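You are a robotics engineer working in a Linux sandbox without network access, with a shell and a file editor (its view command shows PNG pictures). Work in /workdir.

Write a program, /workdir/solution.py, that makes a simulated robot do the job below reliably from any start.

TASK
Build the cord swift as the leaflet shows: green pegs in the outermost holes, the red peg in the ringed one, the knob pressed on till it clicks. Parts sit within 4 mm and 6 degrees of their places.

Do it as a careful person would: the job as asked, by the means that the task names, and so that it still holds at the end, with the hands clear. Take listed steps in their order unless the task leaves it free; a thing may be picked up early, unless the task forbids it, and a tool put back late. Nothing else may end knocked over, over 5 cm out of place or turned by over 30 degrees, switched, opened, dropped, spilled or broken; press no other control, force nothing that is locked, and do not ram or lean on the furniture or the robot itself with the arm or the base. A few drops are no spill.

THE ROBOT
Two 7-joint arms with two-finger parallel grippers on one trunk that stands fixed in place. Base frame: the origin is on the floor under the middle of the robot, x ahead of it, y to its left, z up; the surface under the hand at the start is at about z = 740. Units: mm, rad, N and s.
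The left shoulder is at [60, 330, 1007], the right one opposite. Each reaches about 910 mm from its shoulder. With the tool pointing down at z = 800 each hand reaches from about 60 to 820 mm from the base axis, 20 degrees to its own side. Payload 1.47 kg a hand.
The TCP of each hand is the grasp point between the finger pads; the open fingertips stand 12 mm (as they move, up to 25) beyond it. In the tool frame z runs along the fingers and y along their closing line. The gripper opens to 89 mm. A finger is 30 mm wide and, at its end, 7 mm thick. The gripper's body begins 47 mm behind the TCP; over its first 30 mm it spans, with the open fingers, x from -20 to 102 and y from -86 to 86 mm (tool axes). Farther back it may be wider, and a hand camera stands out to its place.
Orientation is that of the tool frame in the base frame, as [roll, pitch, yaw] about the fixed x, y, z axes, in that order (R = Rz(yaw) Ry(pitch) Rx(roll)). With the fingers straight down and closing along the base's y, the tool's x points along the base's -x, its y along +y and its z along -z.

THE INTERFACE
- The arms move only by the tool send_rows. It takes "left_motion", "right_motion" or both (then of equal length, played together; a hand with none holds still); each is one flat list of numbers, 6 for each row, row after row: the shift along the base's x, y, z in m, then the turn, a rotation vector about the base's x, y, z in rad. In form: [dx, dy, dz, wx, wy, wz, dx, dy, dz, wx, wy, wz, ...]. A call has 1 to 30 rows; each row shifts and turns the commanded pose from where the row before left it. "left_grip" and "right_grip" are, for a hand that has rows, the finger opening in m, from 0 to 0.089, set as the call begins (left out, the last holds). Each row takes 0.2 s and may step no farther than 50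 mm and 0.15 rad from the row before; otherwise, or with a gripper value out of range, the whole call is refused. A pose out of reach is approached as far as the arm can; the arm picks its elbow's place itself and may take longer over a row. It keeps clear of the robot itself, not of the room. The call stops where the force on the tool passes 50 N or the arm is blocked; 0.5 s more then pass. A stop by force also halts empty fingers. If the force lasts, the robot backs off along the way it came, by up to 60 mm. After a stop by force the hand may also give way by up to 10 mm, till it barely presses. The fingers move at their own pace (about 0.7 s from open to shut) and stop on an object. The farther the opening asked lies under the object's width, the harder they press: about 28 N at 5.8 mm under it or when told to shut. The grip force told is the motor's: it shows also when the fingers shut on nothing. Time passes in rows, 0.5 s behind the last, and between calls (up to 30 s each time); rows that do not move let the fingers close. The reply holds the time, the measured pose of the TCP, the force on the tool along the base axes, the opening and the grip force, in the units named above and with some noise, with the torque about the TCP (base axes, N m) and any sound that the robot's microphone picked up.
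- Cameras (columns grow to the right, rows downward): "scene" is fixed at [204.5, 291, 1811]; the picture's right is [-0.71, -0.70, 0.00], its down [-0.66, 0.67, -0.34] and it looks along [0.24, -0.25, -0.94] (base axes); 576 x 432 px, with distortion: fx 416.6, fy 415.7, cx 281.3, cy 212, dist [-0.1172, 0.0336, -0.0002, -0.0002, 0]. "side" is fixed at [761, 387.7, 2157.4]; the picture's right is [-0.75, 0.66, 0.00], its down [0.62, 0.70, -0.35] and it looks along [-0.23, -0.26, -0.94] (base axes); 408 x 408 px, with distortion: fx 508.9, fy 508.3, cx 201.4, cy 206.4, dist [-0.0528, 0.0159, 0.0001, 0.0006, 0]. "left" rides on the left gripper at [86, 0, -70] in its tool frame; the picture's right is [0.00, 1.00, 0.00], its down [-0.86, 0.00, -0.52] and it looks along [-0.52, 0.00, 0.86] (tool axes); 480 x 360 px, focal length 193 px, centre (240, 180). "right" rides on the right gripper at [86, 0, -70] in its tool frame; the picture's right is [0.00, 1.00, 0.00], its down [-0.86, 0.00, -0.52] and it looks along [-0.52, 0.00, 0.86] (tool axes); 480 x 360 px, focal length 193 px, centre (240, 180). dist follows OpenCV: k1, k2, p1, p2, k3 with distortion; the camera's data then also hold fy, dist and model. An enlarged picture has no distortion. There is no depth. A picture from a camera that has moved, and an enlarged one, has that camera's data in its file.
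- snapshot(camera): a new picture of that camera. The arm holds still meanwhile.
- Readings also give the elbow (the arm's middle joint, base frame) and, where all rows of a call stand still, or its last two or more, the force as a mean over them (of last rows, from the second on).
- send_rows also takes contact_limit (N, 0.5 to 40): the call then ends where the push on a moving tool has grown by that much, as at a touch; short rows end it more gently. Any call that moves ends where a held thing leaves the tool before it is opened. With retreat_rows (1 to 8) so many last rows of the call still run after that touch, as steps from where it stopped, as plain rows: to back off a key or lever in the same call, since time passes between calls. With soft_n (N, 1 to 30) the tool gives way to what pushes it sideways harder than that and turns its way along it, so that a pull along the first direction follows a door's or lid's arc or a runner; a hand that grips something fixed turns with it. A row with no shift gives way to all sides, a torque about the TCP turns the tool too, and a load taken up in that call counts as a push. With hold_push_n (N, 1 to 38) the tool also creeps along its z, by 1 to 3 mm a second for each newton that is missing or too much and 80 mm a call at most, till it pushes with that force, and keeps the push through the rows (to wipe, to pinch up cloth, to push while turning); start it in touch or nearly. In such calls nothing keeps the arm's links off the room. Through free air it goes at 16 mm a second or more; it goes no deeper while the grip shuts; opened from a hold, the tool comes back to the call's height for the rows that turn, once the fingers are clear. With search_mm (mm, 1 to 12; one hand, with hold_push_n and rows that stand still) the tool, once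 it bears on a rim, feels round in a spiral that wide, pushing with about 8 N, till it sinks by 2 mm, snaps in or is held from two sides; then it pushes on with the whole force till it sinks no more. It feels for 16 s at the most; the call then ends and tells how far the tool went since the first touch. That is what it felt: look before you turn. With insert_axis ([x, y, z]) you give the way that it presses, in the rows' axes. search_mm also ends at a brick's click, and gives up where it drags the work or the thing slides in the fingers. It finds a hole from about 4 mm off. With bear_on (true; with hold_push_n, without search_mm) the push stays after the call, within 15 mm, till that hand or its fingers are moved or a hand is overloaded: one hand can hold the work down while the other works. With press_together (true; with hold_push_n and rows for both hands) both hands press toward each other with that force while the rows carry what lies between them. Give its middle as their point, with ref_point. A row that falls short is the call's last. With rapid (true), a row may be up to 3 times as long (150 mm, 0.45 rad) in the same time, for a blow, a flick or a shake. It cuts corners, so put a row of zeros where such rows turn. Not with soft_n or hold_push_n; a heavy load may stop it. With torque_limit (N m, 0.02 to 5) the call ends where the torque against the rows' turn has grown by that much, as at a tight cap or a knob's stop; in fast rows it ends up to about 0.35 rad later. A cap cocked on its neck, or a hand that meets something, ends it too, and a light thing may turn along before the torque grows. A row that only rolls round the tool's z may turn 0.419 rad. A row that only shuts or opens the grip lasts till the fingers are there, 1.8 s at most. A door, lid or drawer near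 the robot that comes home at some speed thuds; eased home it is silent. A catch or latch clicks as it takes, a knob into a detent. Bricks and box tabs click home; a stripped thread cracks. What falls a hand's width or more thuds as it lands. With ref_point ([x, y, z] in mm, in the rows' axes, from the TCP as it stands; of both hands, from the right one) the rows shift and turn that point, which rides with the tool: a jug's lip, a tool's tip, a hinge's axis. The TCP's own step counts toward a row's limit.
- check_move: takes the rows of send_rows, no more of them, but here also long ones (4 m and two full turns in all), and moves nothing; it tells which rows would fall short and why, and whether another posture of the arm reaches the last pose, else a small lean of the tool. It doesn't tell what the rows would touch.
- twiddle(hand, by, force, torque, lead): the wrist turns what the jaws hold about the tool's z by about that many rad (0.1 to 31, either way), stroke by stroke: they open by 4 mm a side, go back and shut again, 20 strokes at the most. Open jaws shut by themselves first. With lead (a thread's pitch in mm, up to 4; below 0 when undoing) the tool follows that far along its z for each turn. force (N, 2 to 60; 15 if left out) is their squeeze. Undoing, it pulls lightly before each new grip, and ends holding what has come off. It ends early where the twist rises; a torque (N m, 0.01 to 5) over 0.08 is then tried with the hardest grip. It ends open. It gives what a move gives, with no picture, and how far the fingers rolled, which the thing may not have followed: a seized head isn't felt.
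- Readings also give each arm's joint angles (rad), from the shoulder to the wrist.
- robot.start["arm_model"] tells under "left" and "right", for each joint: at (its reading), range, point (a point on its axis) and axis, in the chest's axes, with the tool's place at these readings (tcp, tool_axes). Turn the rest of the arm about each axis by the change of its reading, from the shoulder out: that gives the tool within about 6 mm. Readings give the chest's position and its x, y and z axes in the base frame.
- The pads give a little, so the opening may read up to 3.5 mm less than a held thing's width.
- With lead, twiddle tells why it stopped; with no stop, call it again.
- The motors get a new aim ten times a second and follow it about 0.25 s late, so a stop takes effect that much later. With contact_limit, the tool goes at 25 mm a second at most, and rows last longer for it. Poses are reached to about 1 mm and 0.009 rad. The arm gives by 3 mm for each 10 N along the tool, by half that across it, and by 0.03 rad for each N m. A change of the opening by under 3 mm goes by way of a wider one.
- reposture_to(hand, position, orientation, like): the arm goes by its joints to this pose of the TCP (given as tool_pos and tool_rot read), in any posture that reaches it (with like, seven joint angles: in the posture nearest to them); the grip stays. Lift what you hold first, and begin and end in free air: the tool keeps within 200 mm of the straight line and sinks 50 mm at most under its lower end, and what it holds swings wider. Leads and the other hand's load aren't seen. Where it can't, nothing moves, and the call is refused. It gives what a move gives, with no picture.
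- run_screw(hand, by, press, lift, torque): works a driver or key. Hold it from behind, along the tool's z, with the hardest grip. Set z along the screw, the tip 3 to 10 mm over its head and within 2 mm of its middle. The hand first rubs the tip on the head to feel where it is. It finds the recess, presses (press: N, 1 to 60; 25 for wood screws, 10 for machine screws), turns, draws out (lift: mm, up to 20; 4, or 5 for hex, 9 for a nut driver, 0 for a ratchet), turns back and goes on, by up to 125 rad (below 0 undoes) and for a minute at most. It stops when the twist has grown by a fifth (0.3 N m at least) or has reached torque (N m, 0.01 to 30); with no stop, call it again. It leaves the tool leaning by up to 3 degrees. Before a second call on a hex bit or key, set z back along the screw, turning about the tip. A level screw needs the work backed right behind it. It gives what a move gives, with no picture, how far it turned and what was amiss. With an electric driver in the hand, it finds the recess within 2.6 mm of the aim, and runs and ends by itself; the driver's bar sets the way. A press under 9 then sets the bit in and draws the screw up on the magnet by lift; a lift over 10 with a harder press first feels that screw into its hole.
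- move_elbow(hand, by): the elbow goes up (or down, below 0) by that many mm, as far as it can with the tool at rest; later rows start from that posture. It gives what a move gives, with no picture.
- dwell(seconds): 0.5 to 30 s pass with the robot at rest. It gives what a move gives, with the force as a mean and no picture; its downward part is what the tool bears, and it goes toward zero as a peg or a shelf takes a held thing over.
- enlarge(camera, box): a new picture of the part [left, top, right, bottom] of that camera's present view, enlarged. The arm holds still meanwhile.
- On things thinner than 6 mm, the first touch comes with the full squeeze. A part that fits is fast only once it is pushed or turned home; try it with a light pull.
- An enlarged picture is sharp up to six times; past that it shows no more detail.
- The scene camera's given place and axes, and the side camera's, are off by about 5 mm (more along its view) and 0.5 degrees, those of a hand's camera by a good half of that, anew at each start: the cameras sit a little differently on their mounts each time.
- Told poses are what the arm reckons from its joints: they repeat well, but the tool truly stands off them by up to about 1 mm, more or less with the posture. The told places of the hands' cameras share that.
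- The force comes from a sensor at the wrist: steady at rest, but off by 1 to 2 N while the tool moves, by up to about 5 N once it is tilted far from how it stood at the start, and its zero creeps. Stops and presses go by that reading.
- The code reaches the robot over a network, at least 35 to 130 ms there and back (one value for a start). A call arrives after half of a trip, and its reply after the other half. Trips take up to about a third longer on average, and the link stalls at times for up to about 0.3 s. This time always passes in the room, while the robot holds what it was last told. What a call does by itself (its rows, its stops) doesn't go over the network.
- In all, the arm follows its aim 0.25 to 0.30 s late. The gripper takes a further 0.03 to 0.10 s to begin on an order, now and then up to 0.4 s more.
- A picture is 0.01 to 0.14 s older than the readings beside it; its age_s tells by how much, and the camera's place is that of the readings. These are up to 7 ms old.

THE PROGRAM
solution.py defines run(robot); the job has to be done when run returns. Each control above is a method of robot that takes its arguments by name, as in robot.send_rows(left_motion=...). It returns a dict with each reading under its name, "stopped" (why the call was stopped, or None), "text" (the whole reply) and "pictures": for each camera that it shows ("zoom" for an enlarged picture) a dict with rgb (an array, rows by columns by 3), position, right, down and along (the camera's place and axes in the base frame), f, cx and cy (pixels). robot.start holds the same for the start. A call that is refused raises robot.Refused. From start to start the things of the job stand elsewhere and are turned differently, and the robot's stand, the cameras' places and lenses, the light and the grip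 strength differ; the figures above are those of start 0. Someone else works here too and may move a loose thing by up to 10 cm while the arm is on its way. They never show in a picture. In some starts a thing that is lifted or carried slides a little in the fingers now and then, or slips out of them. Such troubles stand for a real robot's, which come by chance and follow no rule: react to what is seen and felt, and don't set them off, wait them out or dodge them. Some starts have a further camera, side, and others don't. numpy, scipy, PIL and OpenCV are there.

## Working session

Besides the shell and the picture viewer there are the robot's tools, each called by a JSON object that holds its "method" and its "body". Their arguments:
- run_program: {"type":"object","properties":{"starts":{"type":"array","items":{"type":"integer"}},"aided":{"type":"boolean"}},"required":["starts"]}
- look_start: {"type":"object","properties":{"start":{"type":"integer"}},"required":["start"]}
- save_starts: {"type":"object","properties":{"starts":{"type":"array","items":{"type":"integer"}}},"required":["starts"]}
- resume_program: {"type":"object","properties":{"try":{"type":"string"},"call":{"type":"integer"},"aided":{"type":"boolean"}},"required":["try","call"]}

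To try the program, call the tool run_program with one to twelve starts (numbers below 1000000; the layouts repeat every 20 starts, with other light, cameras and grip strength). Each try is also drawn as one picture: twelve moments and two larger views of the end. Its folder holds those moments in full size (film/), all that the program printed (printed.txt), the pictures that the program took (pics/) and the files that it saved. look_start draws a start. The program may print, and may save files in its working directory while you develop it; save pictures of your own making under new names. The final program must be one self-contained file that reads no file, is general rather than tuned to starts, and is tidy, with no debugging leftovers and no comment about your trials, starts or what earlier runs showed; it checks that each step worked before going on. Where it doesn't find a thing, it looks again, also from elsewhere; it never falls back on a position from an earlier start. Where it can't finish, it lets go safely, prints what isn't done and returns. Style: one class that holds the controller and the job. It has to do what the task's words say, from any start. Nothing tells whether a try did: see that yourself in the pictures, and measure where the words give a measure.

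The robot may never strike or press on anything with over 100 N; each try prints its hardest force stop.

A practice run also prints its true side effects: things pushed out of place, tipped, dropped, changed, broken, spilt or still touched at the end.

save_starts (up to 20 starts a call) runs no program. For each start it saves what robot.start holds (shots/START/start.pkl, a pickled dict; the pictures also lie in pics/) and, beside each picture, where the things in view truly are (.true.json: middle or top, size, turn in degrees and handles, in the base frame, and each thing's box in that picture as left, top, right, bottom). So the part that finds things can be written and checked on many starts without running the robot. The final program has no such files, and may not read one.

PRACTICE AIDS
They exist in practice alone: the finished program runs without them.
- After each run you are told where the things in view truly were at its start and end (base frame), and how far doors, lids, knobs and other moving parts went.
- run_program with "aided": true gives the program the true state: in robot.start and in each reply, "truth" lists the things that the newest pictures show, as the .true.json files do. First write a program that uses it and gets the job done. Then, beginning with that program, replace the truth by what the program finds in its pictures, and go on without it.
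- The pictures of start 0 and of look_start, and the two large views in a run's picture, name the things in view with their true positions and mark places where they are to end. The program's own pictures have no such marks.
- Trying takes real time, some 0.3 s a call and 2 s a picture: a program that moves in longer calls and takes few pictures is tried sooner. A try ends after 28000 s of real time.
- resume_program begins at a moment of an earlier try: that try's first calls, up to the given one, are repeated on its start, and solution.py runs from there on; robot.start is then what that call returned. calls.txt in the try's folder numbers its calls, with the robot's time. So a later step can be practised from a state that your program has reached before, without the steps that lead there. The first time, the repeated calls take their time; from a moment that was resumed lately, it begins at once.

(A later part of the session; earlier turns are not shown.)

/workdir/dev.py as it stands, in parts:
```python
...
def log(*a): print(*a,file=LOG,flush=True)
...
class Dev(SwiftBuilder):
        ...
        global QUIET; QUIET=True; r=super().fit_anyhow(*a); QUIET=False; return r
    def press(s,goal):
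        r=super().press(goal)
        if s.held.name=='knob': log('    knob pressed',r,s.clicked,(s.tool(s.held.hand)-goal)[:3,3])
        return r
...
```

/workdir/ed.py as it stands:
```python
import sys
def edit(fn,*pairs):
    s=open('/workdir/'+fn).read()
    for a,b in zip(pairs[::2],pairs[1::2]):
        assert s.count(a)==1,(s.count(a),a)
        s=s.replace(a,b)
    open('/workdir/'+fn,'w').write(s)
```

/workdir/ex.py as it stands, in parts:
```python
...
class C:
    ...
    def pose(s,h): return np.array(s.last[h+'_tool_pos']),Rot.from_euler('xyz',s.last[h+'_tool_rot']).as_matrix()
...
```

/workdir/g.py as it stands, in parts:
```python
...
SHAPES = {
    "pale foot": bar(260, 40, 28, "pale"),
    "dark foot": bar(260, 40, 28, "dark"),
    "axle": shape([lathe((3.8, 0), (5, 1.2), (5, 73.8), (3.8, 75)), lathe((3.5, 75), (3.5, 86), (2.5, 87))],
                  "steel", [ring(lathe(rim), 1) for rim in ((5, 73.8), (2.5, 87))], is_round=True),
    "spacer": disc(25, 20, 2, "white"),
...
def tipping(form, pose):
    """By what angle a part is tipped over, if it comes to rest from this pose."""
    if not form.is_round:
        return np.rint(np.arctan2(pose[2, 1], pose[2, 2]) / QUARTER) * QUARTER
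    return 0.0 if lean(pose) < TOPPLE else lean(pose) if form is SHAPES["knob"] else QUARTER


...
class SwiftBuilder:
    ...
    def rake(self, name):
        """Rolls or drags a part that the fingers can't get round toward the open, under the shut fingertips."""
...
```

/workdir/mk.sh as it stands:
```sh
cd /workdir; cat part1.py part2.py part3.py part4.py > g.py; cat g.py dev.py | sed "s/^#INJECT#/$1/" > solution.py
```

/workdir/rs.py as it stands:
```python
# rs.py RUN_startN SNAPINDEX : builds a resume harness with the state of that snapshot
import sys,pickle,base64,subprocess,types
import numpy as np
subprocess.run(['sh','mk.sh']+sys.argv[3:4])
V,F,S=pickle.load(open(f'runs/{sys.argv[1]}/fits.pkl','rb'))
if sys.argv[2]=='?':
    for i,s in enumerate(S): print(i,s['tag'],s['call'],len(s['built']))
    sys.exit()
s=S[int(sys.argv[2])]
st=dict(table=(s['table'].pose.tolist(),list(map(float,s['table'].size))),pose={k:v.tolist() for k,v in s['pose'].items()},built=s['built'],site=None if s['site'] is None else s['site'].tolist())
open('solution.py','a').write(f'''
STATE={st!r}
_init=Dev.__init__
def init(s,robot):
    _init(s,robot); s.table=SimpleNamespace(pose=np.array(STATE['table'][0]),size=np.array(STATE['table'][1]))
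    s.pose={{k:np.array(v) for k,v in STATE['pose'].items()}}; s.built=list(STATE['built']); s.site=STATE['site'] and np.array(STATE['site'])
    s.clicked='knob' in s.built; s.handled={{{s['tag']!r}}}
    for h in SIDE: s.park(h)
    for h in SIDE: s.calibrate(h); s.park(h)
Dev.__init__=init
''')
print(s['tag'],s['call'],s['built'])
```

View /workdir/runs/024_start203/film.png

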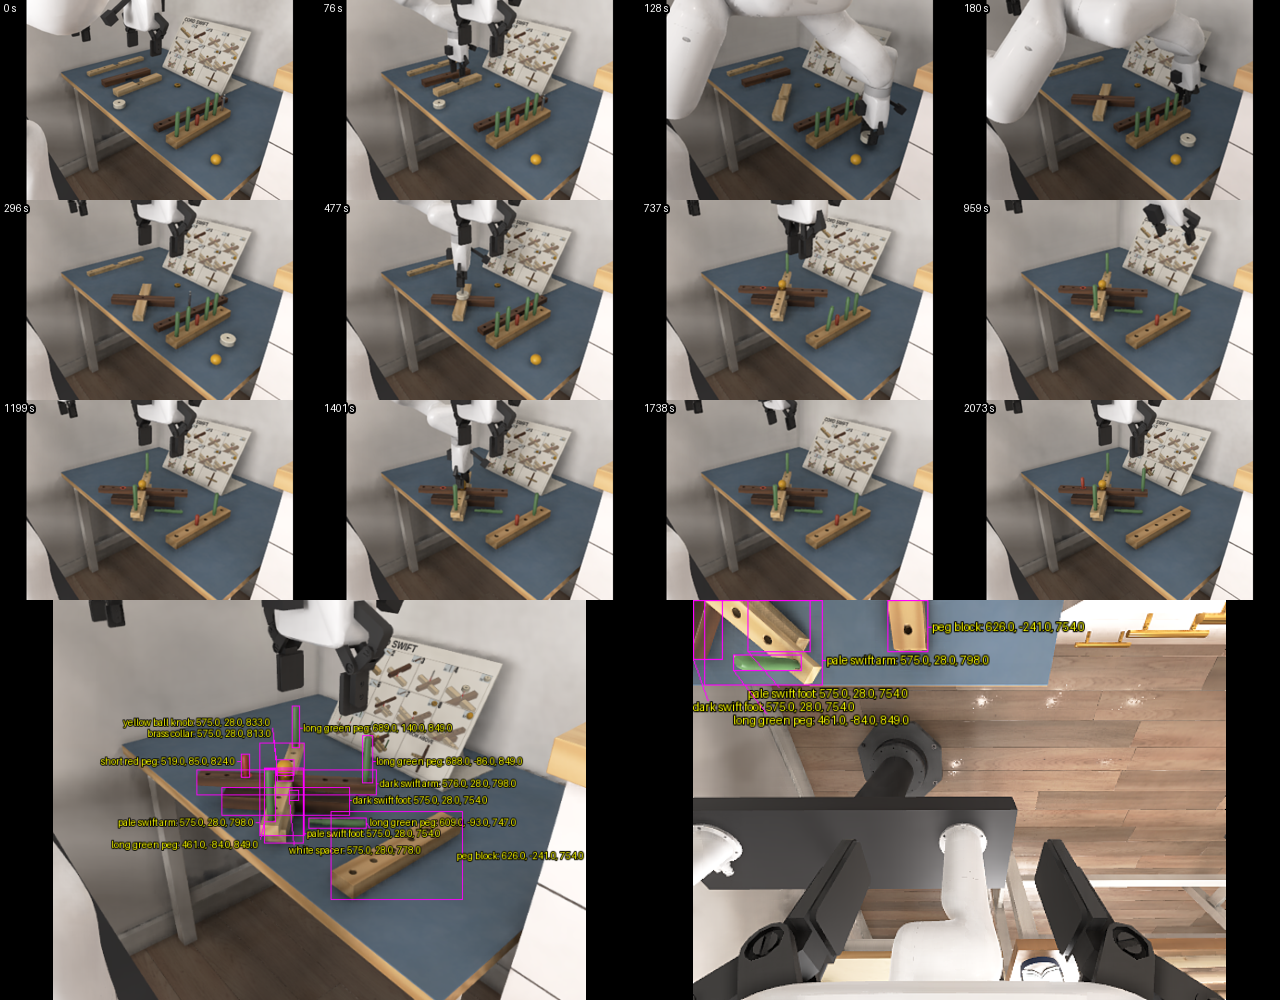

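```bash
cd /workdir && python3 - <<'EOF'
from ed import edit
edit('dev.py','''    def press(s,goal):''','''    def rake(s,n):
        log('RAKE',n,f'#{s.robot.n}'); return super().rake(n)
    def put_aside(s,n):
        log('ASIDE',n,round(np.degrees(tipping(SHAPES[n],s.pose[n]))),f'#{s.robot.n}'); return super().put_aside(n)
    def press(s,goal):''')
EOF
python3 rs.py 024_start203 12; tail -3 runs/024_start203/calls.txt; sed -n 755,758p runs/024_start203/calls.txt | cut -c1-200
```

```text
survey 757 ['pale foot', 'dark foot', 'axle', 'spacer', 'pale arm', 'dark arm', 'collar', 'knob', 'green peg 1', 'green peg 2']
1539 2070.3 s snapshot
1540 2070.4 s enlarge
1541 2072.7 s reposture_to
755 987.6 s snapshot
756 987.6 s enlarge
757 990.0 s reposture_to
758 1018.2 s send_rows
```

{"method": "resume_program", "body": {"try": "024_start203", "call": 757, "aided": true}}

```text
start 203: the program ran to its end; ended at 1319 s after 260 calls; force stops 0; side effects: none; picture: runs/028_start203/film.png
truly, at the start (base frame, mm): pale swift foot middle [652.0, 164.0, 754.0], turned 3.0 degrees; dark swift foot middle [657.0, 269.0, 754.0], turned -3.0 degrees; white spacer middle [487.0, 69.0, 750.0], turned -28.0 degrees; pale swift arm middle [705.0, 440.0, 750.0], turned -177.0 degrees; dark swift arm middle [678.0, -163.0, 750.0], turned -4.0 degrees; long green peg middle [506.0, -243.0, 803.0], turned -89.0 degrees; long green peg middle [554.0, -242.0, 803.0], turned -89.0 degrees; long green peg middle [650.0, -241.0, 803.0], turned -89.0 degrees; long green peg middle [698.0, -241.0, 803.0], turned -89.0 degrees; short red peg middle [602.0, -242.0, 778.0], turned -89.0 degrees; brass collar middle [796.0, 52.0, 745.0], turned -25.0 degrees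; steel axle middle [746.0, -240.0, 792.0], turned -89.0 degrees; yellow ball knob middle [533.0, -383.0, 754.0], turned -172.0 degrees; peg block middle [626.0, -241.0, 754.0], turned 1.0 degrees
truly, at the end (base frame, mm): pale swift foot middle [575.0, 28.0, 754.0], turned 45.0 degrees; dark swift foot middle [575.0, 28.0, 754.0], turned -45.0 degrees; white spacer middle [575.0, 29.0, 778.0], turned 4.0 degrees; pale swift arm middle [574.0, 29.0, 798.0], turned -136.0 degrees; dark swift arm middle [574.0, 29.0, 798.0], turned 134.0 degrees; long green peg middle [688.0, 141.0, 849.0], turned 22.0 degrees; long green peg middle [460.0, -83.0, 849.0], turned -5.0 degrees; long green peg middle [462.0, 144.0, 849.0], turned 2.0 degrees; long green peg middle [686.0, -85.0, 849.0], turned -130.0 degrees; short red peg middle [518.0, 87.0, 824.0], turned -163.0 degrees; brass collar middle [574.0, 29.0, 813.0], turned -69.0 degrees; steel axle middle [575.0, 29.0, 787.0], turned 46.0 degrees; yellow ball knob middle [574.0, 30.0, 833.0], turned -67.0 degrees
Trouble: the green peg 3 is not where it was
The swift is built.
```

```bash
cd /workdir && grep -v "^    fit\|presence" runs/028_start203/log.txt | cut -c1-170 | head -70; grep -n "fit#" runs/028_start203/log.txt | grep "green peg" | head
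```

```text
SURVEY #12
  missing []
TAKE green peg 3 #30 t=1025.2 r p=[ 369.9 -315.4 1219.8] F=[ 0.4 -0.3 -0.5] w=88.4 cost 1.0 tilt 0.15 yaw -0.01 open 27.0 at [ -1.   0. 107.]
TROUBLE RuntimeError('the green peg 3 is not where it was') #33
SURVEY #35
SEARCH green peg 3 #53 snap 1
    hunt [608.0, -93.0, 752.0] 91 0.7
    hunt [609.0, -93.0, 752.0] 92 0.77
    truth long green peg [609.0, -93.0, 747.0] 45.0 90 [738.0, 756.0]
  FOUND green peg 3 [608.63 -91.26 747.  ] [ 0.7  -0.71  0.  ] 90
  missing []
ASIDE green peg 3 90 #79
RAKE green peg 3 #79
   #80 t=1092.0 r p=[617.3 -82.8 864.3] F=[ 0.1 -0.6 -0.4] w=0.0  e=[0.14 0.01 1.04]  
   #81 t=1093.6 r p=[617.4 -81.8 838.2] F=[ 0.3 -0.5 -0.6] w=0.0  e=[ 0.24  1.01 -0.06]  
   #83 t=1098.2 r p=[616.9 -84.  778. ] F=[ 0.1 -0.3 -0.3] w=0.0 {'contact_limit': 2} e=[-0.26 -1.19  2.74] STOP row 3  
   #84 t=1102.8 r p=[ 582.1 -118.5  777.9] F=[0.1 0.2 2.8] w=0.0 {'hold_push_n': 3} e=[ 0.73  0.67 -0.1 ]  
SEARCH green peg 3 #105 snap 3
    hunt [593.0, -110.0, 749.0] 92 0.73
    hunt [592.0, -109.0, 749.0] 89 0.8
    truth long green peg [592.0, -110.0, 747.0] -135.0 90 [737.0, 757.0]
  FOUND green peg 3 [ 591.7  -108.22  747.  ] [ 0.7  -0.71  0.  ] 90
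TAKE green peg 3 #131 t=1148.7 r p=[ 370.1 -314.5 1219.3] F=[ 0.4 -0.3 -0.6] w=88.7 cost 28.8 tilt -0.50 yaw -0.79 open 20.0 at [-22.   0.  42.]
    truth long green peg [592.0, -110.0, 747.0] -135.0 90 [737.0, 757.0]
   #138 t=1170.6 r p=[ 581.7 -100.5  769.5] F=[ 0.1 -0.5  0. ] w=13.6  e=[0. 0. 0.]  
LEAVE green peg 3 #138 ('dark arm', 14)
    truth long green peg [462.0, 142.0, 903.0] 2.0 0 [848.0, 958.0]
   #147 t=1188.2 r p=[481.3 132.9 860.1] F=[ 0.2 -0.6 -0.2] w=13.6 {'contact_limit': 3.5} e=[ 0.27  0.37 -0.84]  
   #150 t=1191.5 r p=[481.5 132.5 850.6] F=[ 0.1 -0.6 -0.5] w=13.6  e=[-0.1  0.   0.1]  
   #151 t=1193.1 r p=[480.9 132.4 839.5] F=[ 0.3 -0.8  0.1] w=13.6 {'contact_limit': 2.5} e=[-0.13 -0.13  0.56]  
   #152 t=1194.3 r p=[480.8 132.4 839.1] F=[ 0.4 -0.8  0.1] w=13.6  e=[-0.1  0.  -0.4]  
   #153 t=1197.0 r p=[481.  132.5 839.3] F=[ 0.5 -1.  -0.7] w=13.6  e=[0.2 0.1 0.2]  
   #154 t=1198.2 r p=[481.  132.5 839.3] F=[ 0.7 -1.2 -0.5] w=13.6  e=[0. 0. 0.]  
   #155 t=1199.4 r p=[480.9 132.4 836.3] F=[ 0.1 -0.7 -0.3] w=13.6 {'contact_limit': 2.5} e=[-0.13 -0.13  0.36]  
   #156 t=1200.6 r p=[480.8 132.3 836.2] F=[ 0.2 -0.7  0. ] w=13.6  e=[-0.1 -0.1 -0.1]  
    truth long green peg [462.0, 144.0, 849.0] 2.0 0 [794.0, 904.0]
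TAKE green peg 4 #160 t=1204.0 r p=[481.  132.7 895.5] F=[ 0.2 -0.5 -0.4] w=19.7 cost 1.1 tilt 0.15 yaw 1.32 open 27.0 at [ -0.  -0. 107.]
    truth long green peg [698.0, -241.0, 803.0] -89.0 0 [748.0, 858.0]
   #171 t=1218.6 r p=[ 698.1 -240.3  854.8] F=[ 0.2 -0.6  0.1] w=13.9  e=[0.6 0.6 0.1]  
LEAVE green peg 4 #171 ('dark arm', 14)
    truth long green peg [685.0, -86.0, 903.0] -129.0 0 [848.0, 958.0]
   #176 t=1227.3 r p=[685.4 -83.1 927.6] F=[ 0.4 -0.7 -0.5] w=13.9 {'contact_limit': 3.5} e=[-0.86  0.88 -0.23]  
   #179 t=1230.5 r p=[686.6 -83.9 917.3] F=[ 0.3 -0.8 -0.6] w=13.9  e=[-0.1  0.1 -0.4]  
   #180 t=1232.1 r p=[686.  -83.9 905.6] F=[ 0.2 -0.7 -0.5] w=13.9 {'contact_limit': 2.5} e=[-0.26  0.08 -0.23]  
   #181 t=1233.3 r p=[686.1 -83.9 905.7] F=[ 0.2 -0.9 -0.3] w=13.9  e=[0.1 0.  0.1]  
   #182 t=1234.5 r p=[686.1 -83.9 905.7] F=[ 0.4 -0.6 -0.5] w=13.9  e=[0. 0. 0.]  
   #184 t=1236.7 r p=[686.5 -83.9 902.6] F=[ 0.6 -0.8 -0.7] w=13.9  e=[0.  0.1 0. ]  
    truth long green peg [686.0, -85.0, 849.0] -130.0 0 [794.0, 904.0]
TAKE red peg #188 t=1240.1 r p=[686.1 -84.1 963. ] F=[ 0.4 -0.4 -0.6] w=26.9 cost 1.1 tilt 0.00 yaw 0.79 open 27.0 at [ 0.  0. 58.]
    truth short red peg [602.0, -242.0, 778.0] -89.0 0 [748.0, 808.0]
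   #195 t=1249.2 r p=[ 601.2 -241.   805.3] F=[ 0.4 -0.6 -0.3] w=13.9  e=[ 0.  -0.2 -0.1]  
LEAVE red peg #195 ('dark arm', 14)
    truth short red peg [517.0, 88.0, 877.0] -157.0 1 [847.0, 907.0]
   #202 t=1259.8 r p=[518.1  87.5 879.1] F=[ 0.3 -0.6 -0.6] w=13.9 {'contact_limit': 3.5} e=[-0.34  0.65  0.66]  
   #205 t=1263.0 r p=[517.7  86.1 867.9] F=[ 0.2 -0.5 -0.4] w=13.9  e=[0.1 0.  0.1]  
   #206 t=1264.6 r p=[519.4  86.9 856.1] F=[ 1.  -2.  -0.2] w=13.9 {'contact_limit': 2.5} e=[ 0.96  0.05 -0.34]  
   #207 t=1265.8 r p=[519.3  87.1 856.2] F=[ 1.6 -2.4 -0.9] w=13.9  e=[-0.1  0.2  0.1]  
   #208 t=1267.0 r p=[519.3  87.2 856.2] F=[ 1.5 -2.6 -0.8] w=13.9  e=[0.  0.1 0. ]  
   #210 t=1269.2 r p=[517.9  86.8 854.4] F=[ 1.9 -2.5  0.4] w=13.9  e=[-0.2 -0.3 -0.5]  
    truth short red peg [518.0, 87.0, 824.0] -163.0 0 [794.0, 854.0]
SURVEY #216
  missing []
END 13 447 50 1319.2 wallgap 243 MB 433
  final pale swift foot [575.0, 28.0, 754.0] 45.0 0 [740.0, 768.0]
  final dark swift foot [575.0, 28.0, 754.0] -45.0 0 [740.0, 768.0]
  final white spacer [575.0, 29.0, 778.0] 4.0 180 [768.0, 788.0]
  final pale swift arm [574.0, 29.0, 798.0] -136.0 0 [788.0, 808.0]
  final dark swift arm [574.0, 29.0, 798.0] 134.0 0 [788.0, 808.0]
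  final long green peg [688.0, 141.0, 849.0] 22.0 0 [794.0, 904.0]
  final long green peg [460.0, -83.0, 849.0] -5.0 0 [794.0, 904.0]
13:    fit#7 green peg 3 q=0.13 d=[-4.1 -9.9  0.1] r=[  0.7  -0.3 -16.3] mid=[ 646.2 -253.5  803.1] yaw=-17.1 lean=1
22:    fit#11 green peg 3 q=0.13 d=[ 0.1  1.3 -1.5] r=[-0.4 -0.1 -0.6] mid=[ 649.3 -243.5  801.5] yaw=-0.2 lean=0
23:    fit#12 green peg 3 q=0.02 d=[ 5.1 -0.3  0. ] r=[0.2 2.7 2.2] mid=[457.8 147.8 849. ] yaw=136.5 lean=3
37:    fit#13 green peg 3 q=0.06 d=[ 0.2 -0.4 -0.5] r=[ 3.8 -0.7 -0.1] mid=[608.1 -91.9 746.5] yaw=34.2 lean=89
38:    fit#14 green peg 3 q=0.02 d=[0.6 0.7 0.4] r=[-0.3  0.3 -0.6] mid=[461.5 141.9 849.4] yaw=133.7 lean=0
46:    fit#15 green peg 3 q=0.80 d=[ 0.3 -1.5  0. ] r=[0.  0.  0.2] mid=[ 590.8 -109.5  747. ] yaw=132.9 lean=90
47:    fit#16 green peg 3 q=0.47 d=[-0.3  1.1  0. ] r=[-0.   0.   2.4] mid=[ 591.1 -109.2  747. ] yaw=-177.5 lean=90
51:    fit#17 green peg 3 q=0.86 d=[ 1.2 -0.5 -1.4] r=[ 0.1  0.1 -0. ] mid=[461.4 142.2 904.9] yaw=149.3 lean=0
52:    fit#18 green peg 3 q=0.88 d=[ 0.1 -0.  -1.9] r=[ 0. -0. -0.] mid=[461.4 142.2 904.8] yaw=149.3 lean=0
53:    fit#19 green peg 3 q=0.86 d=[ 0.1 -0.  -6.9] r=[-0. -0.  0.] mid=[461.3 142.3 904.7] yaw=149.3 lean=0
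```

```bash
cd /workdir && sh mk.sh && cat > ck.sh <<'EOF'
# ck.sh RUN : one line per start
for d in runs/$1_start*; do echo "$d: $(grep -c TROUBLE $d/log.txt) troubles; $(grep -c 'leant\|BUG' $d/log.txt) leant/bug; $(grep END $d/log.txt)"; grep "TROUBLE\|ASIDE.* [1-9-][0-9]* #\|RAKE\|FOUND" $d/log.txt | cut -c1-110 | head -${2:-8} | sed 's/^/      /'; done
EOF
```

```text
(no output)
```

{"method": "run_program", "body": {"starts": [408,409,410,411,412,413,414,415,416,417,418,419], "aided": true}}

```text
start 408: the program ran to its end; ended at 864 s after 591 calls; force stops 0; side effects: none; picture: runs/029_start408/film.png
truly, at the start (base frame, mm): pale swift foot middle [668.0, 14.0, 754.0], turned 54.0 degrees; dark swift foot middle [710.0, 278.0, 754.0], turned 4.0 degrees; white spacer middle [513.0, 239.0, 750.0], turned -50.0 degrees; pale swift arm middle [732.0, 417.0, 750.0], turned 15.0 degrees; dark swift arm middle [634.0, -226.0, 750.0], turned 0.0 degrees; long green peg middle [489.0, -289.0, 803.0], turned -90.0 degrees; long green peg middle [537.0, -290.0, 803.0], turned -90.0 degrees; long green peg middle [633.0, -290.0, 803.0], turned -90.0 degrees; long green peg middle [681.0, -290.0, 803.0], turned -90.0 degrees; short red peg middle [585.0, -290.0, 778.0], turned -90.0 degrees; brass collar middle [656.0, 178.0, 745.0], turned -156.0 degrees; steel axle middle [729.0, -290.0, 792.0], turned -90.0 degrees; yellow ball knob middle [816.0, -45.0, 754.0], turned -151.0 degrees; peg block middle [609.0, -290.0, 754.0], turned 0.0 degrees
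truly, at the end (base frame, mm): pale swift foot middle [574.0, -25.0, 754.0], turned -46.0 degrees; dark swift foot middle [575.0, -25.0, 754.0], turned -136.0 degrees; white spacer middle [574.0, -25.0, 778.0], turned -83.0 degrees; pale swift arm middle [574.0, -24.0, 798.0], turned -48.0 degrees; dark swift arm middle [574.0, -24.0, 798.0], turned 42.0 degrees; long green peg middle [682.0, -142.0, 849.0], turned -78.0 degrees; long green peg middle [467.0, 95.0, 849.0], turned -34.0 degrees; long green peg middle [693.0, 84.0, 849.0], turned -164.0 degrees; long green peg middle [456.0, -131.0, 849.0], turned -81.0 degrees; short red peg middle [634.0, 30.0, 824.0], turned -129.0 degrees; brass collar middle [574.0, -24.0, 813.0], turned 156.0 degrees; steel axle middle [575.0, -24.0, 787.0], turned -69.0 degrees; yellow ball knob middle [575.0, -23.0, 833.0], turned -47.0 degrees
Trouble: the dark foot has slipped out of the fingers
Trouble: the green peg 4 has slipped out of the fingers
Trouble: the right arm did not get into its posture
The swift is built.

start 409: the program ran to its end; ended at 659 s after 454 calls; force stops 0; side effects: none; picture: runs/029_start409/film.png
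truly, at the start (base frame, mm): pale swift foot middle [570.0, -126.0, 754.0], turned -162.0 degrees; dark swift foot middle [652.0, 261.0, 754.0], turned -6.0 degrees; white spacer middle [634.0, 48.0, 750.0], turned -66.0 degrees; pale swift arm middle [525.0, 393.0, 750.0], turned -15.0 degrees; dark swift arm middle [580.0, -233.0, 750.0], turned 3.0 degrees; long green peg middle [462.0, -310.0, 803.0], turned -108.0 degrees; long green peg middle [508.0, -325.0, 803.0], turned -108.0 degrees; long green peg middle [599.0, -355.0, 803.0], turned -108.0 degrees; long green peg middle [644.0, -370.0, 803.0], turned -108.0 degrees; short red peg middle [553.0, -340.0, 778.0], turned -108.0 degrees; brass collar middle [561.0, 89.0, 745.0], turned -77.0 degrees; steel axle middle [690.0, -385.0, 792.0], turned -108.0 degrees; yellow ball knob middle [418.0, 60.0, 754.0], turned 80.0 degrees; peg block middle [576.0, -347.0, 754.0], turned -18.0 degrees
truly, at the end (base frame, mm): pale swift foot middle [517.0, -40.0, 754.0], turned -180.0 degrees; dark swift foot middle [517.0, -40.0, 754.0], turned -90.0 degrees; white spacer middle [517.0, -40.0, 778.0], turned -37.0 degrees; pale swift arm middle [517.0, -40.0, 798.0], turned 0.0 degrees; dark swift arm middle [517.0, -39.0, 798.0], turned 90.0 degrees; long green peg middle [676.0, -40.0, 849.0], turned -57.0 degrees; long green peg middle [357.0, -39.0, 849.0], turned -48.0 degrees; long green peg middle [517.0, 121.0, 849.0], turned -56.0 degrees; long green peg middle [516.0, -199.0, 849.0], turned -96.0 degrees; short red peg middle [517.0, 41.0, 824.0], turned -78.0 degrees; brass collar middle [516.0, -40.0, 813.0], turned -78.0 degrees; steel axle middle [517.0, -40.0, 787.0], turned -13.0 degrees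; yellow ball knob middle [517.0, -40.0, 833.0], turned 95.0 degrees
Trouble: the pale foot has slipped out of the fingers
The swift is built.

start 410: the program ran to its end; ended at 1496 s after 842 calls; force stops 0; side effects: none; picture: runs/029_start410/film.png
truly, at the start (base frame, mm): pale swift foot middle [486.0, 182.0, 754.0], turned 177.0 degrees; dark swift foot middle [518.0, 303.0, 754.0], turned -14.0 degrees; white spacer middle [312.0, 264.0, 750.0], turned -74.0 degrees; pale swift arm middle [487.0, 495.0, 750.0], turned 141.0 degrees; dark swift arm middle [569.0, -23.0, 750.0], turned -127.0 degrees; long green peg middle [285.0, -238.0, 803.0], turned -87.0 degrees; long green peg middle [333.0, -235.0, 803.0], turned -87.0 degrees; long green peg middle [429.0, -231.0, 803.0], turned -87.0 degrees; long green peg middle [477.0, -229.0, 803.0], turned -87.0 degrees; short red peg middle [381.0, -233.0, 778.0], turned -87.0 degrees; brass collar middle [379.0, -113.0, 745.0], turned -122.0 degrees; steel axle middle [525.0, -226.0, 792.0], turned -87.0 degrees; yellow ball knob middle [423.0, -351.0, 754.0], turned 145.0 degrees; peg block middle [405.0, -232.0, 754.0], turned 3.0 degrees; cord swift leaflet middle [811.0, 128.0, 873.0], turned -90.0 degrees
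truly, at the end (base frame, mm): pale swift foot middle [376.0, 37.0, 754.0], turned -135.0 degrees; dark swift foot middle [376.0, 37.0, 754.0], turned -45.0 degrees; white spacer middle [376.0, 37.0, 778.0], turned -108.0 degrees; pale swift arm middle [500.0, 505.0, 750.0], turned 141.0 degrees; dark swift arm middle [569.0, -23.0, 750.0], turned -127.0 degrees; long green peg middle [285.0, -238.0, 803.0], turned -87.0 degrees; long green peg middle [333.0, -235.0, 803.0], turned -87.0 degrees; long green peg middle [429.0, -231.0, 803.0], turned -87.0 degrees; long green peg middle [477.0, -229.0, 803.0], turned -87.0 degrees; short red peg middle [381.0, -233.0, 778.0], turned -87.0 degrees; brass collar middle [379.0, -113.0, 745.0], turned -122.0 degrees; steel axle middle [376.0, 36.0, 787.0], turned -43.0 degrees; yellow ball knob middle [423.0, -351.0, 754.0], turned 145.0 degrees; battery pack middle [600.0, -670.0, 1148.0], turned -90.0 degrees; battery charger middle [587.0, -670.0, 1103.0], turned -90.0 degrees
Trouble: the dark foot is not where it was
Trouble: the pale arm has slipped out of the fingers
Trouble: there is no clear way for the left hand
Trouble: there is no clear way for the left hand
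Trouble: there is no clear way for the left hand
Trouble: there is no clear way for the left hand
Trouble: there is no clear way for the left hand
Trouble: there is no clear way for the left hand
Trouble: there is no clear way for the left hand
Trouble: there is no clear way for the left hand
Trouble: there is no clear way for the left hand
Trouble: there is no clear way for the left hand
Trouble: there is no clear way for the left hand
Trouble: there is no clear way for the left hand
Trouble: there is no clear way for the left hand
Trouble: there is no clear way for the left hand
Trouble: there is no clear way for the left hand
Trouble: there is no clear way for the left hand
Trouble: there is no clear way for the left hand
Trouble: there is no clear way for the left hand
Trouble: there is no clear way for the left hand
Trouble: there is no clear way for the left hand
Trouble: there is no clear way for the left hand
Trouble: there is no clear way for the left hand
Not put on: pale arm, dark arm, collar, knob, green peg 1, green peg 2, green peg 3, green peg 4, red peg.

start 411: the program ran to its end; ended at 651 s after 449 calls; force stops 0; side effects: none; picture: runs/029_start411/film.png
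truly, at the start (base frame, mm): pale swift foot middle [567.0, 178.0, 754.0], turned 173.0 degrees; dark swift foot middle [612.0, 301.0, 754.0], turned 2.0 degrees; white spacer middle [581.0, 28.0, 750.0], turned 69.0 degrees; pale swift arm middle [577.0, 395.0, 750.0], turned 4.0 degrees; dark swift arm middle [658.0, -130.0, 750.0], turned -21.0 degrees; long green peg middle [468.0, -314.0, 803.0], turned -76.0 degrees; long green peg middle [514.0, -303.0, 803.0], turned -76.0 degrees; long green peg middle [608.0, -279.0, 803.0], turned -76.0 degrees; long green peg middle [654.0, -267.0, 803.0], turned -76.0 degrees; short red peg middle [561.0, -291.0, 778.0], turned -76.0 degrees; brass collar middle [486.0, 19.0, 745.0], turned 143.0 degrees; steel axle middle [701.0, -256.0, 792.0], turned -76.0 degrees; yellow ball knob middle [697.0, 11.0, 754.0], turned 36.0 degrees; peg block middle [584.0, -285.0, 754.0], turned 14.0 degrees
truly, at the end (base frame, mm): pale swift foot middle [545.0, -50.0, 754.0], turned 151.0 degrees; dark swift foot middle [545.0, -50.0, 754.0], turned -120.0 degrees; white spacer middle [545.0, -49.0, 778.0], turned 11.0 degrees; pale swift arm middle [545.0, -49.0, 798.0], turned -31.0 degrees; dark swift arm middle [545.0, -49.0, 798.0], turned 59.0 degrees; long green peg middle [682.0, -131.0, 849.0], turned -64.0 degrees; long green peg middle [408.0, 34.0, 849.0], turned -37.0 degrees; long green peg middle [628.0, 89.0, 849.0], turned -66.0 degrees; long green peg middle [462.0, -185.0, 849.0], turned -65.0 degrees; short red peg middle [586.0, 20.0, 824.0], turned -52.0 degrees; brass collar middle [545.0, -49.0, 813.0], turned 134.0 degrees; steel axle middle [545.0, -49.0, 787.0], turned -63.0 degrees; yellow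 ball knob middle [545.0, -48.0, 833.0], turned 6.0 degrees
The swift is built.

start 412: the program ran to its end; ended at 676 s after 462 calls; force stops 0; side effects: none; picture: runs/029_start412/film.png
truly, at the start (base frame, mm): pale swift foot middle [522.0, 152.0, 754.0], turned 92.0 degrees; dark swift foot middle [610.0, 330.0, 754.0], turned 0.0 degrees; white spacer middle [417.0, 89.0, 750.0], turned -102.0 degrees; pale swift arm middle [610.0, 458.0, 750.0], turned 1.0 degrees; dark swift arm middle [581.0, -135.0, 750.0], turned 175.0 degrees; long green peg middle [554.0, -222.0, 803.0], turned -100.0 degrees; long green peg middle [602.0, -230.0, 803.0], turned -100.0 degrees; long green peg middle [696.0, -247.0, 803.0], turned -100.0 degrees; long green peg middle [743.0, -256.0, 803.0], turned -100.0 degrees; short red peg middle [649.0, -239.0, 778.0], turned -100.0 degrees; brass collar middle [629.0, 34.0, 745.0], turned 20.0 degrees; steel axle middle [790.0, -264.0, 792.0], turned -100.0 degrees; yellow ball knob middle [755.0, 74.0, 754.0], turned 109.0 degrees; peg block middle [672.0, -243.0, 754.0], turned -10.0 degrees
truly, at the end (base frame, mm): pale swift foot middle [544.0, 56.0, 754.0], turned 30.0 degrees; dark swift foot middle [544.0, 57.0, 754.0], turned -60.0 degrees; white spacer middle [544.0, 57.0, 778.0], turned -127.0 degrees; pale swift arm middle [544.0, 58.0, 798.0], turned 30.0 degrees; dark swift arm middle [544.0, 58.0, 798.0], turned -60.0 degrees; long green peg middle [682.0, 137.0, 849.0], turned 3.0 degrees; long green peg middle [405.0, -22.0, 849.0], turned -34.0 degrees; long green peg middle [624.0, -81.0, 849.0], turned -63.0 degrees; long green peg middle [463.0, 196.0, 849.0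], turned -55.0 degrees; short red peg middle [584.0, -12.0, 824.0], turned -21.0 degrees; brass collar middle [543.0, 58.0, 813.0], turned -14.0 degrees; steel axle middle [544.0, 57.0, 787.0], turned -15.0 degrees; yellow ball knob middle [543.0, 58.0, 833.0], turned 94.0 degrees
Trouble: the dark arm has slipped out of the fingers
The swift is built.

start 413: the program ran to its end; ended at 606 s after 432 calls; force stops 0; side effects: none; picture: runs/029_start413/film.png
truly, at the start (base frame, mm): pale swift foot middle [514.0, 204.0, 754.0], turned 93.0 degrees; dark swift foot middle [400.0, 237.0, 754.0], turned -88.0 degrees; white spacer middle [592.0, 195.0, 750.0], turned -148.0 degrees; pale swift arm middle [571.0, 453.0, 750.0], turned -13.0 degrees; dark swift arm middle [565.0, -140.0, 750.0], turned -5.0 degrees; long green peg middle [556.0, -248.0, 803.0], turned -88.0 degrees; long green peg middle [604.0, -246.0, 803.0], turned -88.0 degrees; long green peg middle [700.0, -244.0, 803.0], turned -88.0 degrees; long green peg middle [748.0, -243.0, 803.0], turned -88.0 degrees; short red peg middle [652.0, -245.0, 778.0], turned -88.0 degrees; brass collar middle [717.0, 213.0, 745.0], turned -122.0 degrees; steel axle middle [796.0, -241.0, 792.0], turned -88.0 degrees; yellow ball knob middle [467.0, -30.0, 754.0], turned 128.0 degrees; battery charger middle [687.0, -670.0, 1103.0], turned -90.0 degrees; battery pack middle [700.0, -670.0, 1148.0], turned -90.0 degrees; left unit top drawer middle [653.0, -915.0, 936.0], slid to 0.0 (shut 0.0, open 420.0)
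truly, at the end (base frame, mm): pale swift foot middle [499.0, 36.0, 754.0], turned -151.0 degrees; dark swift foot middle [499.0, 36.0, 754.0], turned -61.0 degrees; white spacer middle [500.0, 35.0, 778.0], turned -177.0 degrees; pale swift arm middle [500.0, 35.0, 798.0], turned 30.0 degrees; dark swift arm middle [500.0, 35.0, 798.0], turned -60.0 degrees; long green peg middle [639.0, 115.0, 849.0], turned -112.0 degrees; long green peg middle [362.0, -44.0, 849.0], turned -34.0 degrees; long green peg middle [580.0, -103.0, 849.0], turned -46.0 degrees; long green peg middle [420.0, 174.0, 849.0], turned -6.0 degrees; short red peg middle [540.0, -34.0, 824.0], turned 1.0 degrees; brass collar middle [501.0, 35.0, 813.0], turned -138.0 degrees; steel axle middle [500.0, 36.0, 787.0], turned -117.0 degrees; yellow ball knob middle [501.0, 35.0, 833.0], turned -146.0 degrees
truly, parts that move: left unit top drawer slides from 0 (shut) to 420 (open) mm: 0 at the start, 0 to 0 on the way, 0 at the end
Trouble: the knob is not where it was
The swift is built.

start 414: the program ran to its end; ended at 1130 s after 730 calls; force stops 0; side effects: none; picture: runs/029_start414/film.png
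truly, at the start (base frame, mm): pale swift foot middle [582.0, 16.0, 754.0], turned -39.0 degrees; dark swift foot middle [542.0, 312.0, 754.0], turned 0.0 degrees; white spacer middle [412.0, 75.0, 750.0], turned 165.0 degrees; pale swift arm middle [497.0, 454.0, 750.0], turned -7.0 degrees; dark swift arm middle [485.0, -134.0, 750.0], turned 2.0 degrees; long green peg middle [484.0, -233.0, 803.0], turned -85.0 degrees; long green peg middle [531.0, -229.0, 803.0], turned -85.0 degrees; long green peg middle [627.0, -220.0, 803.0], turned -85.0 degrees; long green peg middle [675.0, -216.0, 803.0], turned -85.0 degrees; short red peg middle [579.0, -225.0, 778.0], turned -85.0 degrees; brass collar middle [520.0, 234.0, 745.0], turned 62.0 degrees; steel axle middle [723.0, -212.0, 792.0], turned -85.0 degrees; yellow ball knob middle [490.0, -354.0, 754.0], turned -170.0 degrees; peg block middle [603.0, -222.0, 754.0], turned 5.0 degrees; cord swift leaflet middle [844.0, 55.0, 873.0], turned -90.0 degrees
truly, at the end (base frame, mm): pale swift foot middle [447.0, 54.0, 754.0], turned 29.0 degrees; dark swift foot middle [447.0, 54.0, 754.0], turned -61.0 degrees; white spacer middle [447.0, 54.0, 778.0], turned 124.0 degrees; pale swift arm middle [447.0, 54.0, 798.0], turned 29.0 degrees; dark swift arm middle [447.0, 54.0, 798.0], turned 119.0 degrees; long green peg middle [484.0, -233.0, 803.0], turned -85.0 degrees; long green peg middle [531.0, -229.0, 803.0], turned -85.0 degrees; long green peg middle [627.0, -220.0, 803.0], turned -85.0 degrees; long green peg middle [675.0, -216.0, 803.0], turned -85.0 degrees; short red peg middle [579.0, -225.0, 778.0], turned -85.0 degrees; brass collar middle [447.0, 54.0, 813.0], turned 47.0 degrees;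 steel axle middle [447.0, 54.0, 787.0], turned -45.0 degrees; yellow ball knob middle [480.0, -382.0, 753.0], turned -157.0 degrees
Trouble: the knob has slipped out of the fingers
Trouble: there is no free place for the knob
Trouble: there is no free place for the knob
Trouble: there is no free place for the knob
Trouble: there is no free place for the knob
Trouble: there is no free place for the knob
Trouble: there is no free place for the knob
Trouble: there is no free place for the knob
Trouble: there is no free place for the knob
Trouble: there is no free place for the knob
Trouble: there is no free place for the knob
Trouble: there is no free place for the knob
Not put on: knob, green peg 1, green peg 2, green peg 3, green peg 4, red peg.

start 415: the program ran to its end; ended at 563 s after 397 calls; force stops 0; side effects: none; picture: runs/029_start415/film.png
truly, at the start (base frame, mm): pale swift foot middle [532.0, 136.0, 754.0], turned 98.0 degrees; dark swift foot middle [369.0, 241.0, 754.0], turned -65.0 degrees; white spacer middle [392.0, -120.0, 750.0], turned 166.0 degrees; pale swift arm middle [514.0, 453.0, 750.0], turned -165.0 degrees; dark swift arm middle [485.0, -223.0, 750.0], turned -179.0 degrees; long green peg middle [407.0, -315.0, 803.0], turned -88.0 degrees; long green peg middle [455.0, -313.0, 803.0], turned -88.0 degrees; long green peg middle [551.0, -310.0, 803.0], turned -88.0 degrees; long green peg middle [599.0, -308.0, 803.0], turned -88.0 degrees; short red peg middle [503.0, -312.0, 778.0], turned -88.0 degrees; brass collar middle [519.0, -119.0, 745.0], turned 77.0 degrees; steel axle middle [647.0, -306.0, 792.0], turned -88.0 degrees; yellow ball knob middle [432.0, 39.0, 754.0], turned -56.0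 degrees; peg block middle [527.0, -311.0, 754.0], turned 2.0 degrees
truly, at the end (base frame, mm): pale swift foot middle [486.0, 49.0, 754.0], turned 60.0 degrees; dark swift foot middle [487.0, 49.0, 754.0], turned -30.0 degrees; white spacer middle [487.0, 49.0, 778.0], turned -151.0 degrees; pale swift arm middle [488.0, 48.0, 798.0], turned 57.0 degrees; dark swift arm middle [488.0, 48.0, 798.0], turned 147.0 degrees; long green peg middle [402.0, -86.0, 849.0], turned -63.0 degrees; long green peg middle [574.0, 183.0, 849.0], turned 39.0 degrees; long green peg middle [354.0, 134.0, 849.0], turned -24.0 degrees; long green peg middle [623.0, -38.0, 849.0], turned -66.0 degrees; short red peg middle [421.0, 91.0, 824.0], turned -97.0 degrees; brass collar middle [489.0, 48.0, 813.0], turned 78.0 degrees; steel axle middle [488.0, 49.0, 787.0], turned -60.0 degrees; yellow ball knob middle [489.0, 48.0, 833.0], turned -46.0 degrees
The swift is built.

start 416: the program ran to its end; ended at 688 s after 458 calls; force stops 0; side effects: none; picture: runs/029_start416/film.png
truly, at the start (base frame, mm): pale swift foot middle [561.0, -217.0, 754.0], turned 176.0 degrees; dark swift foot middle [578.0, -26.0, 754.0], turned 79.0 degrees; white spacer middle [555.0, 390.0, 750.0], turned 59.0 degrees; pale swift arm middle [553.0, 217.0, 750.0], turned 180.0 degrees; dark swift arm middle [576.0, -323.0, 750.0], turned -5.0 degrees; long green peg middle [518.0, -410.0, 803.0], turned -88.0 degrees; long green peg middle [566.0, -408.0, 803.0], turned -88.0 degrees; long green peg middle [662.0, -405.0, 803.0], turned -88.0 degrees; long green peg middle [710.0, -403.0, 803.0], turned -88.0 degrees; short red peg middle [614.0, -407.0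, 778.0], turned -88.0 degrees; brass collar middle [674.0, -48.0, 745.0], turned -178.0 degrees; steel axle middle [757.0, -402.0, 792.0], turned -88.0 degrees; yellow ball knob middle [361.0, -442.0, 754.0], turned 13.0 degrees; peg block middle [638.0, -406.0, 754.0], turned 2.0 degrees
truly, at the end (base frame, mm): pale swift foot middle [499.0, 9.0, 754.0], turned -104.0 degrees; dark swift foot middle [499.0, 9.0, 754.0], turned -14.0 degrees; white spacer middle [500.0, 9.0, 778.0], turned 95.0 degrees; pale swift arm middle [501.0, 9.0, 798.0], turned 76.0 degrees; dark swift arm middle [501.0, 9.0, 798.0], turned -14.0 degrees; long green peg middle [463.0, -147.0, 849.0], turned -60.0 degrees; long green peg middle [538.0, 164.0, 849.0], turned 31.0 degrees; long green peg middle [656.0, -29.0, 849.0], turned -70.0 degrees; long green peg middle [345.0, 47.0, 849.0], turned -26.0 degrees; short red peg middle [579.0, -10.0, 824.0], turned -70.0 degrees; brass collar middle [501.0, 9.0, 813.0], turned -162.0 degrees; steel axle middle [500.0, 9.0, 787.0], turned -64.0 degrees; yellow ball knob middle [502.0, 9.0, 833.0], turned 59.0 degrees
Trouble: the pale foot is not where it was
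The swift is built.

start 417: the program ran to its end; ended at 861 s after 677 calls; force stops 0; side effects: none; picture: runs/029_start417/film.png
truly, at the start (base frame, mm): pale swift foot middle [609.0, 90.0, 754.0], turned -132.0 degrees; dark swift foot middle [759.0, 58.0, 754.0], turned -92.0 degrees; white spacer middle [447.0, 141.0, 750.0], turned -178.0 degrees; pale swift arm middle [611.0, 308.0, 750.0], turned -11.0 degrees; dark swift arm middle [577.0, -127.0, 750.0], turned -1.0 degrees; long green peg middle [595.0, -296.0, 803.0], turned -83.0 degrees; long green peg middle [642.0, -290.0, 803.0], turned -83.0 degrees; long green peg middle [738.0, -279.0, 803.0], turned -83.0 degrees; long green peg middle [785.0, -273.0, 803.0], turned -83.0 degrees; short red peg middle [690.0, -284.0, 778.0], turned -83.0 degrees; brass collar middle [498.0, -296.0, 745.0], turned 85.0 degrees; steel axle middle [833.0, -267.0, 792.0], turned -83.0 degrees; yellow ball knob middle [693.0, -188.0, 754.0], turned 107.0 degrees; peg block middle [714.0, -282.0, 754.0], turned 7.0 degrees
truly, at the end (base frame, mm): pale swift foot middle [547.0, 50.0, 754.0], turned 180.0 degrees; dark swift foot middle [548.0, 50.0, 754.0], turned -90.0 degrees; white spacer middle [548.0, 50.0, 778.0], turned -165.0 degrees; pale swift arm middle [547.0, 50.0, 798.0], turned 0.0 degrees; dark swift arm middle [548.0, 50.0, 798.0], turned 90.0 degrees; long green peg middle [595.0, -296.0, 803.0], turned -83.0 degrees; long green peg middle [642.0, -290.0, 803.0], turned -83.0 degrees; long green peg middle [738.0, -279.0, 803.0], turned -83.0 degrees; long green peg middle [785.0, -273.0, 803.0], turned -83.0 degrees; short red peg middle [690.0, -284.0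, 778.0], turned -83.0 degrees; brass collar middle [498.0, -296.0, 745.0], turned 85.0 degrees; steel axle middle [548.0, 50.0, 787.0], turned -104.0 degrees; yellow ball knob middle [670.0, -391.0, 754.0], turned -14.0 degrees
Trouble: the collar is not where it was
Trouble: the collar was not found
Trouble: the collar was not found
Trouble: the collar was not found
Trouble: the collar was not found
Not put on: collar, knob, green peg 1, green peg 2, green peg 3, green peg 4, red peg.

start 418: the program ran to its end; ended at 1022 s after 736 calls; force stops 0; side effects: none; picture: runs/029_start418/film.png
truly, at the start (base frame, mm): pale swift foot middle [651.0, 62.0, 754.0], turned 179.0 degrees; dark swift foot middle [689.0, 354.0, 754.0], turned 16.0 degrees; white spacer middle [660.0, 246.0, 750.0], turned -121.0 degrees; pale swift arm middle [643.0, 452.0, 750.0], turned -177.0 degrees; dark swift arm middle [633.0, -25.0, 750.0], turned -5.0 degrees; long green peg middle [434.0, -180.0, 803.0], turned -108.0 degrees; long green peg middle [480.0, -194.0, 803.0], turned -108.0 degrees; long green peg middle [571.0, -223.0, 803.0], turned -108.0 degrees; long green peg middle [617.0, -238.0, 803.0], turned -108.0 degrees; short red peg middle [525.0, -209.0, 778.0], turned -108.0 degrees; brass collar middle [521.0, 357.0, 745.0], turned 80.0 degrees; steel axle middle [663.0, -252.0, 792.0], turned -108.0 degrees; yellow ball knob middle [714.0, 126.0, 754.0], turned -145.0 degrees; peg block middle [548.0, -216.0, 754.0], turned -18.0 degrees
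truly, at the end (base frame, mm): pale swift foot middle [547.0, 52.0, 754.0], turned 165.0 degrees; dark swift foot middle [547.0, 52.0, 754.0], turned -105.0 degrees; white spacer middle [548.0, 52.0, 778.0], turned -124.0 degrees; pale swift arm middle [548.0, 51.0, 798.0], turned 166.0 degrees; dark swift arm middle [548.0, 51.0, 798.0], turned -104.0 degrees; long green peg middle [704.0, 13.0, 849.0], turned -131.0 degrees; long green peg middle [393.0, 90.0, 849.0], turned -73.0 degrees; long green peg middle [509.0, -104.0, 849.0], turned -67.0 degrees; long green peg middle [587.0, 206.0, 849.0], turned 5.0 degrees; short red peg middle [528.0, -26.0, 824.0], turned -79.0 degrees; brass collar middle [548.0, 52.0, 813.0], turned 34.0 degrees; steel axle middle [548.0, 52.0, 787.0], turned -36.0 degrees; yellow ball knob middle [548.0, 51.0, 833.0], turned -175.0 degrees
Trouble: the green peg 1 has slipped out of the fingers
Trouble: the right arm did not get into its posture
LEANT 351
LEANT 352
LEANT 353
Trouble: the right arm did not get where it was sent
LEANT 354
LEANT 420
LEANT 421
LEANT 422
Trouble: the right arm did not get where it was sent
LEANT 423
Trouble: the pale arm is not where it was
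LEANT 563
LEANT 564
LEANT 565
The swift is built.

start 419: the program ran to its end; ended at 540 s after 384 calls; force stops 0; side effects: none; picture: runs/029_start419/film.png
truly, at the start (base frame, mm): pale swift foot middle [454.0, 45.0, 754.0], turned -89.0 degrees; dark swift foot middle [391.0, 127.0, 754.0], turned 92.0 degrees; white spacer middle [307.0, 84.0, 750.0], turned 50.0 degrees; pale swift arm middle [514.0, 441.0, 750.0], turned 165.0 degrees; dark swift arm middle [481.0, -173.0, 750.0], turned 3.0 degrees; long green peg middle [401.0, -290.0, 803.0], turned -100.0 degrees; long green peg middle [449.0, -298.0, 803.0], turned -100.0 degrees; long green peg middle [543.0, -314.0, 803.0], turned -100.0 degrees; long green peg middle [591.0, -322.0, 803.0], turned -100.0 degrees; short red peg middle [496.0, -306.0, 778.0], turned -100.0 degrees; brass collar middle [560.0, 56.0, 745.0], turned 108.0 degrees; steel axle middle [638.0, -330.0, 792.0], turned -100.0 degrees; yellow ball knob middle [523.0, -2.0, 754.0], turned -70.0 degrees; peg block middle [520.0, -310.0, 754.0], turned -10.0 degrees; cord swift leaflet middle [722.0, 133.0, 873.0], turned -91.0 degrees
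truly, at the end (base frame, mm): pale swift foot middle [375.0, -72.0, 754.0], turned 150.0 degrees; dark swift foot middle [375.0, -72.0, 754.0], turned 60.0 degrees; white spacer middle [376.0, -72.0, 778.0], turned 48.0 degrees; pale swift arm middle [376.0, -72.0, 798.0], turned 150.0 degrees; dark swift arm middle [376.0, -72.0, 798.0], turned 60.0 degrees; long green peg middle [514.0, -152.0, 849.0], turned -74.0 degrees; long green peg middle [237.0, 8.0, 849.0], turned -31.0 degrees; long green peg middle [456.0, 66.0, 849.0], turned -57.0 degrees; long green peg middle [295.0, -210.0, 849.0], turned -91.0 degrees; short red peg middle [416.0, -3.0, 824.0], turned -104.0 degrees; brass collar middle [376.0, -72.0, 813.0], turned 112.0 degrees; steel axle middle [375.0, -72.0, 787.0], turned -41.0 degrees; yellow ball knob middle [376.0, -72.0, 833.0], turned -83.0 degrees
The swift is built.
```

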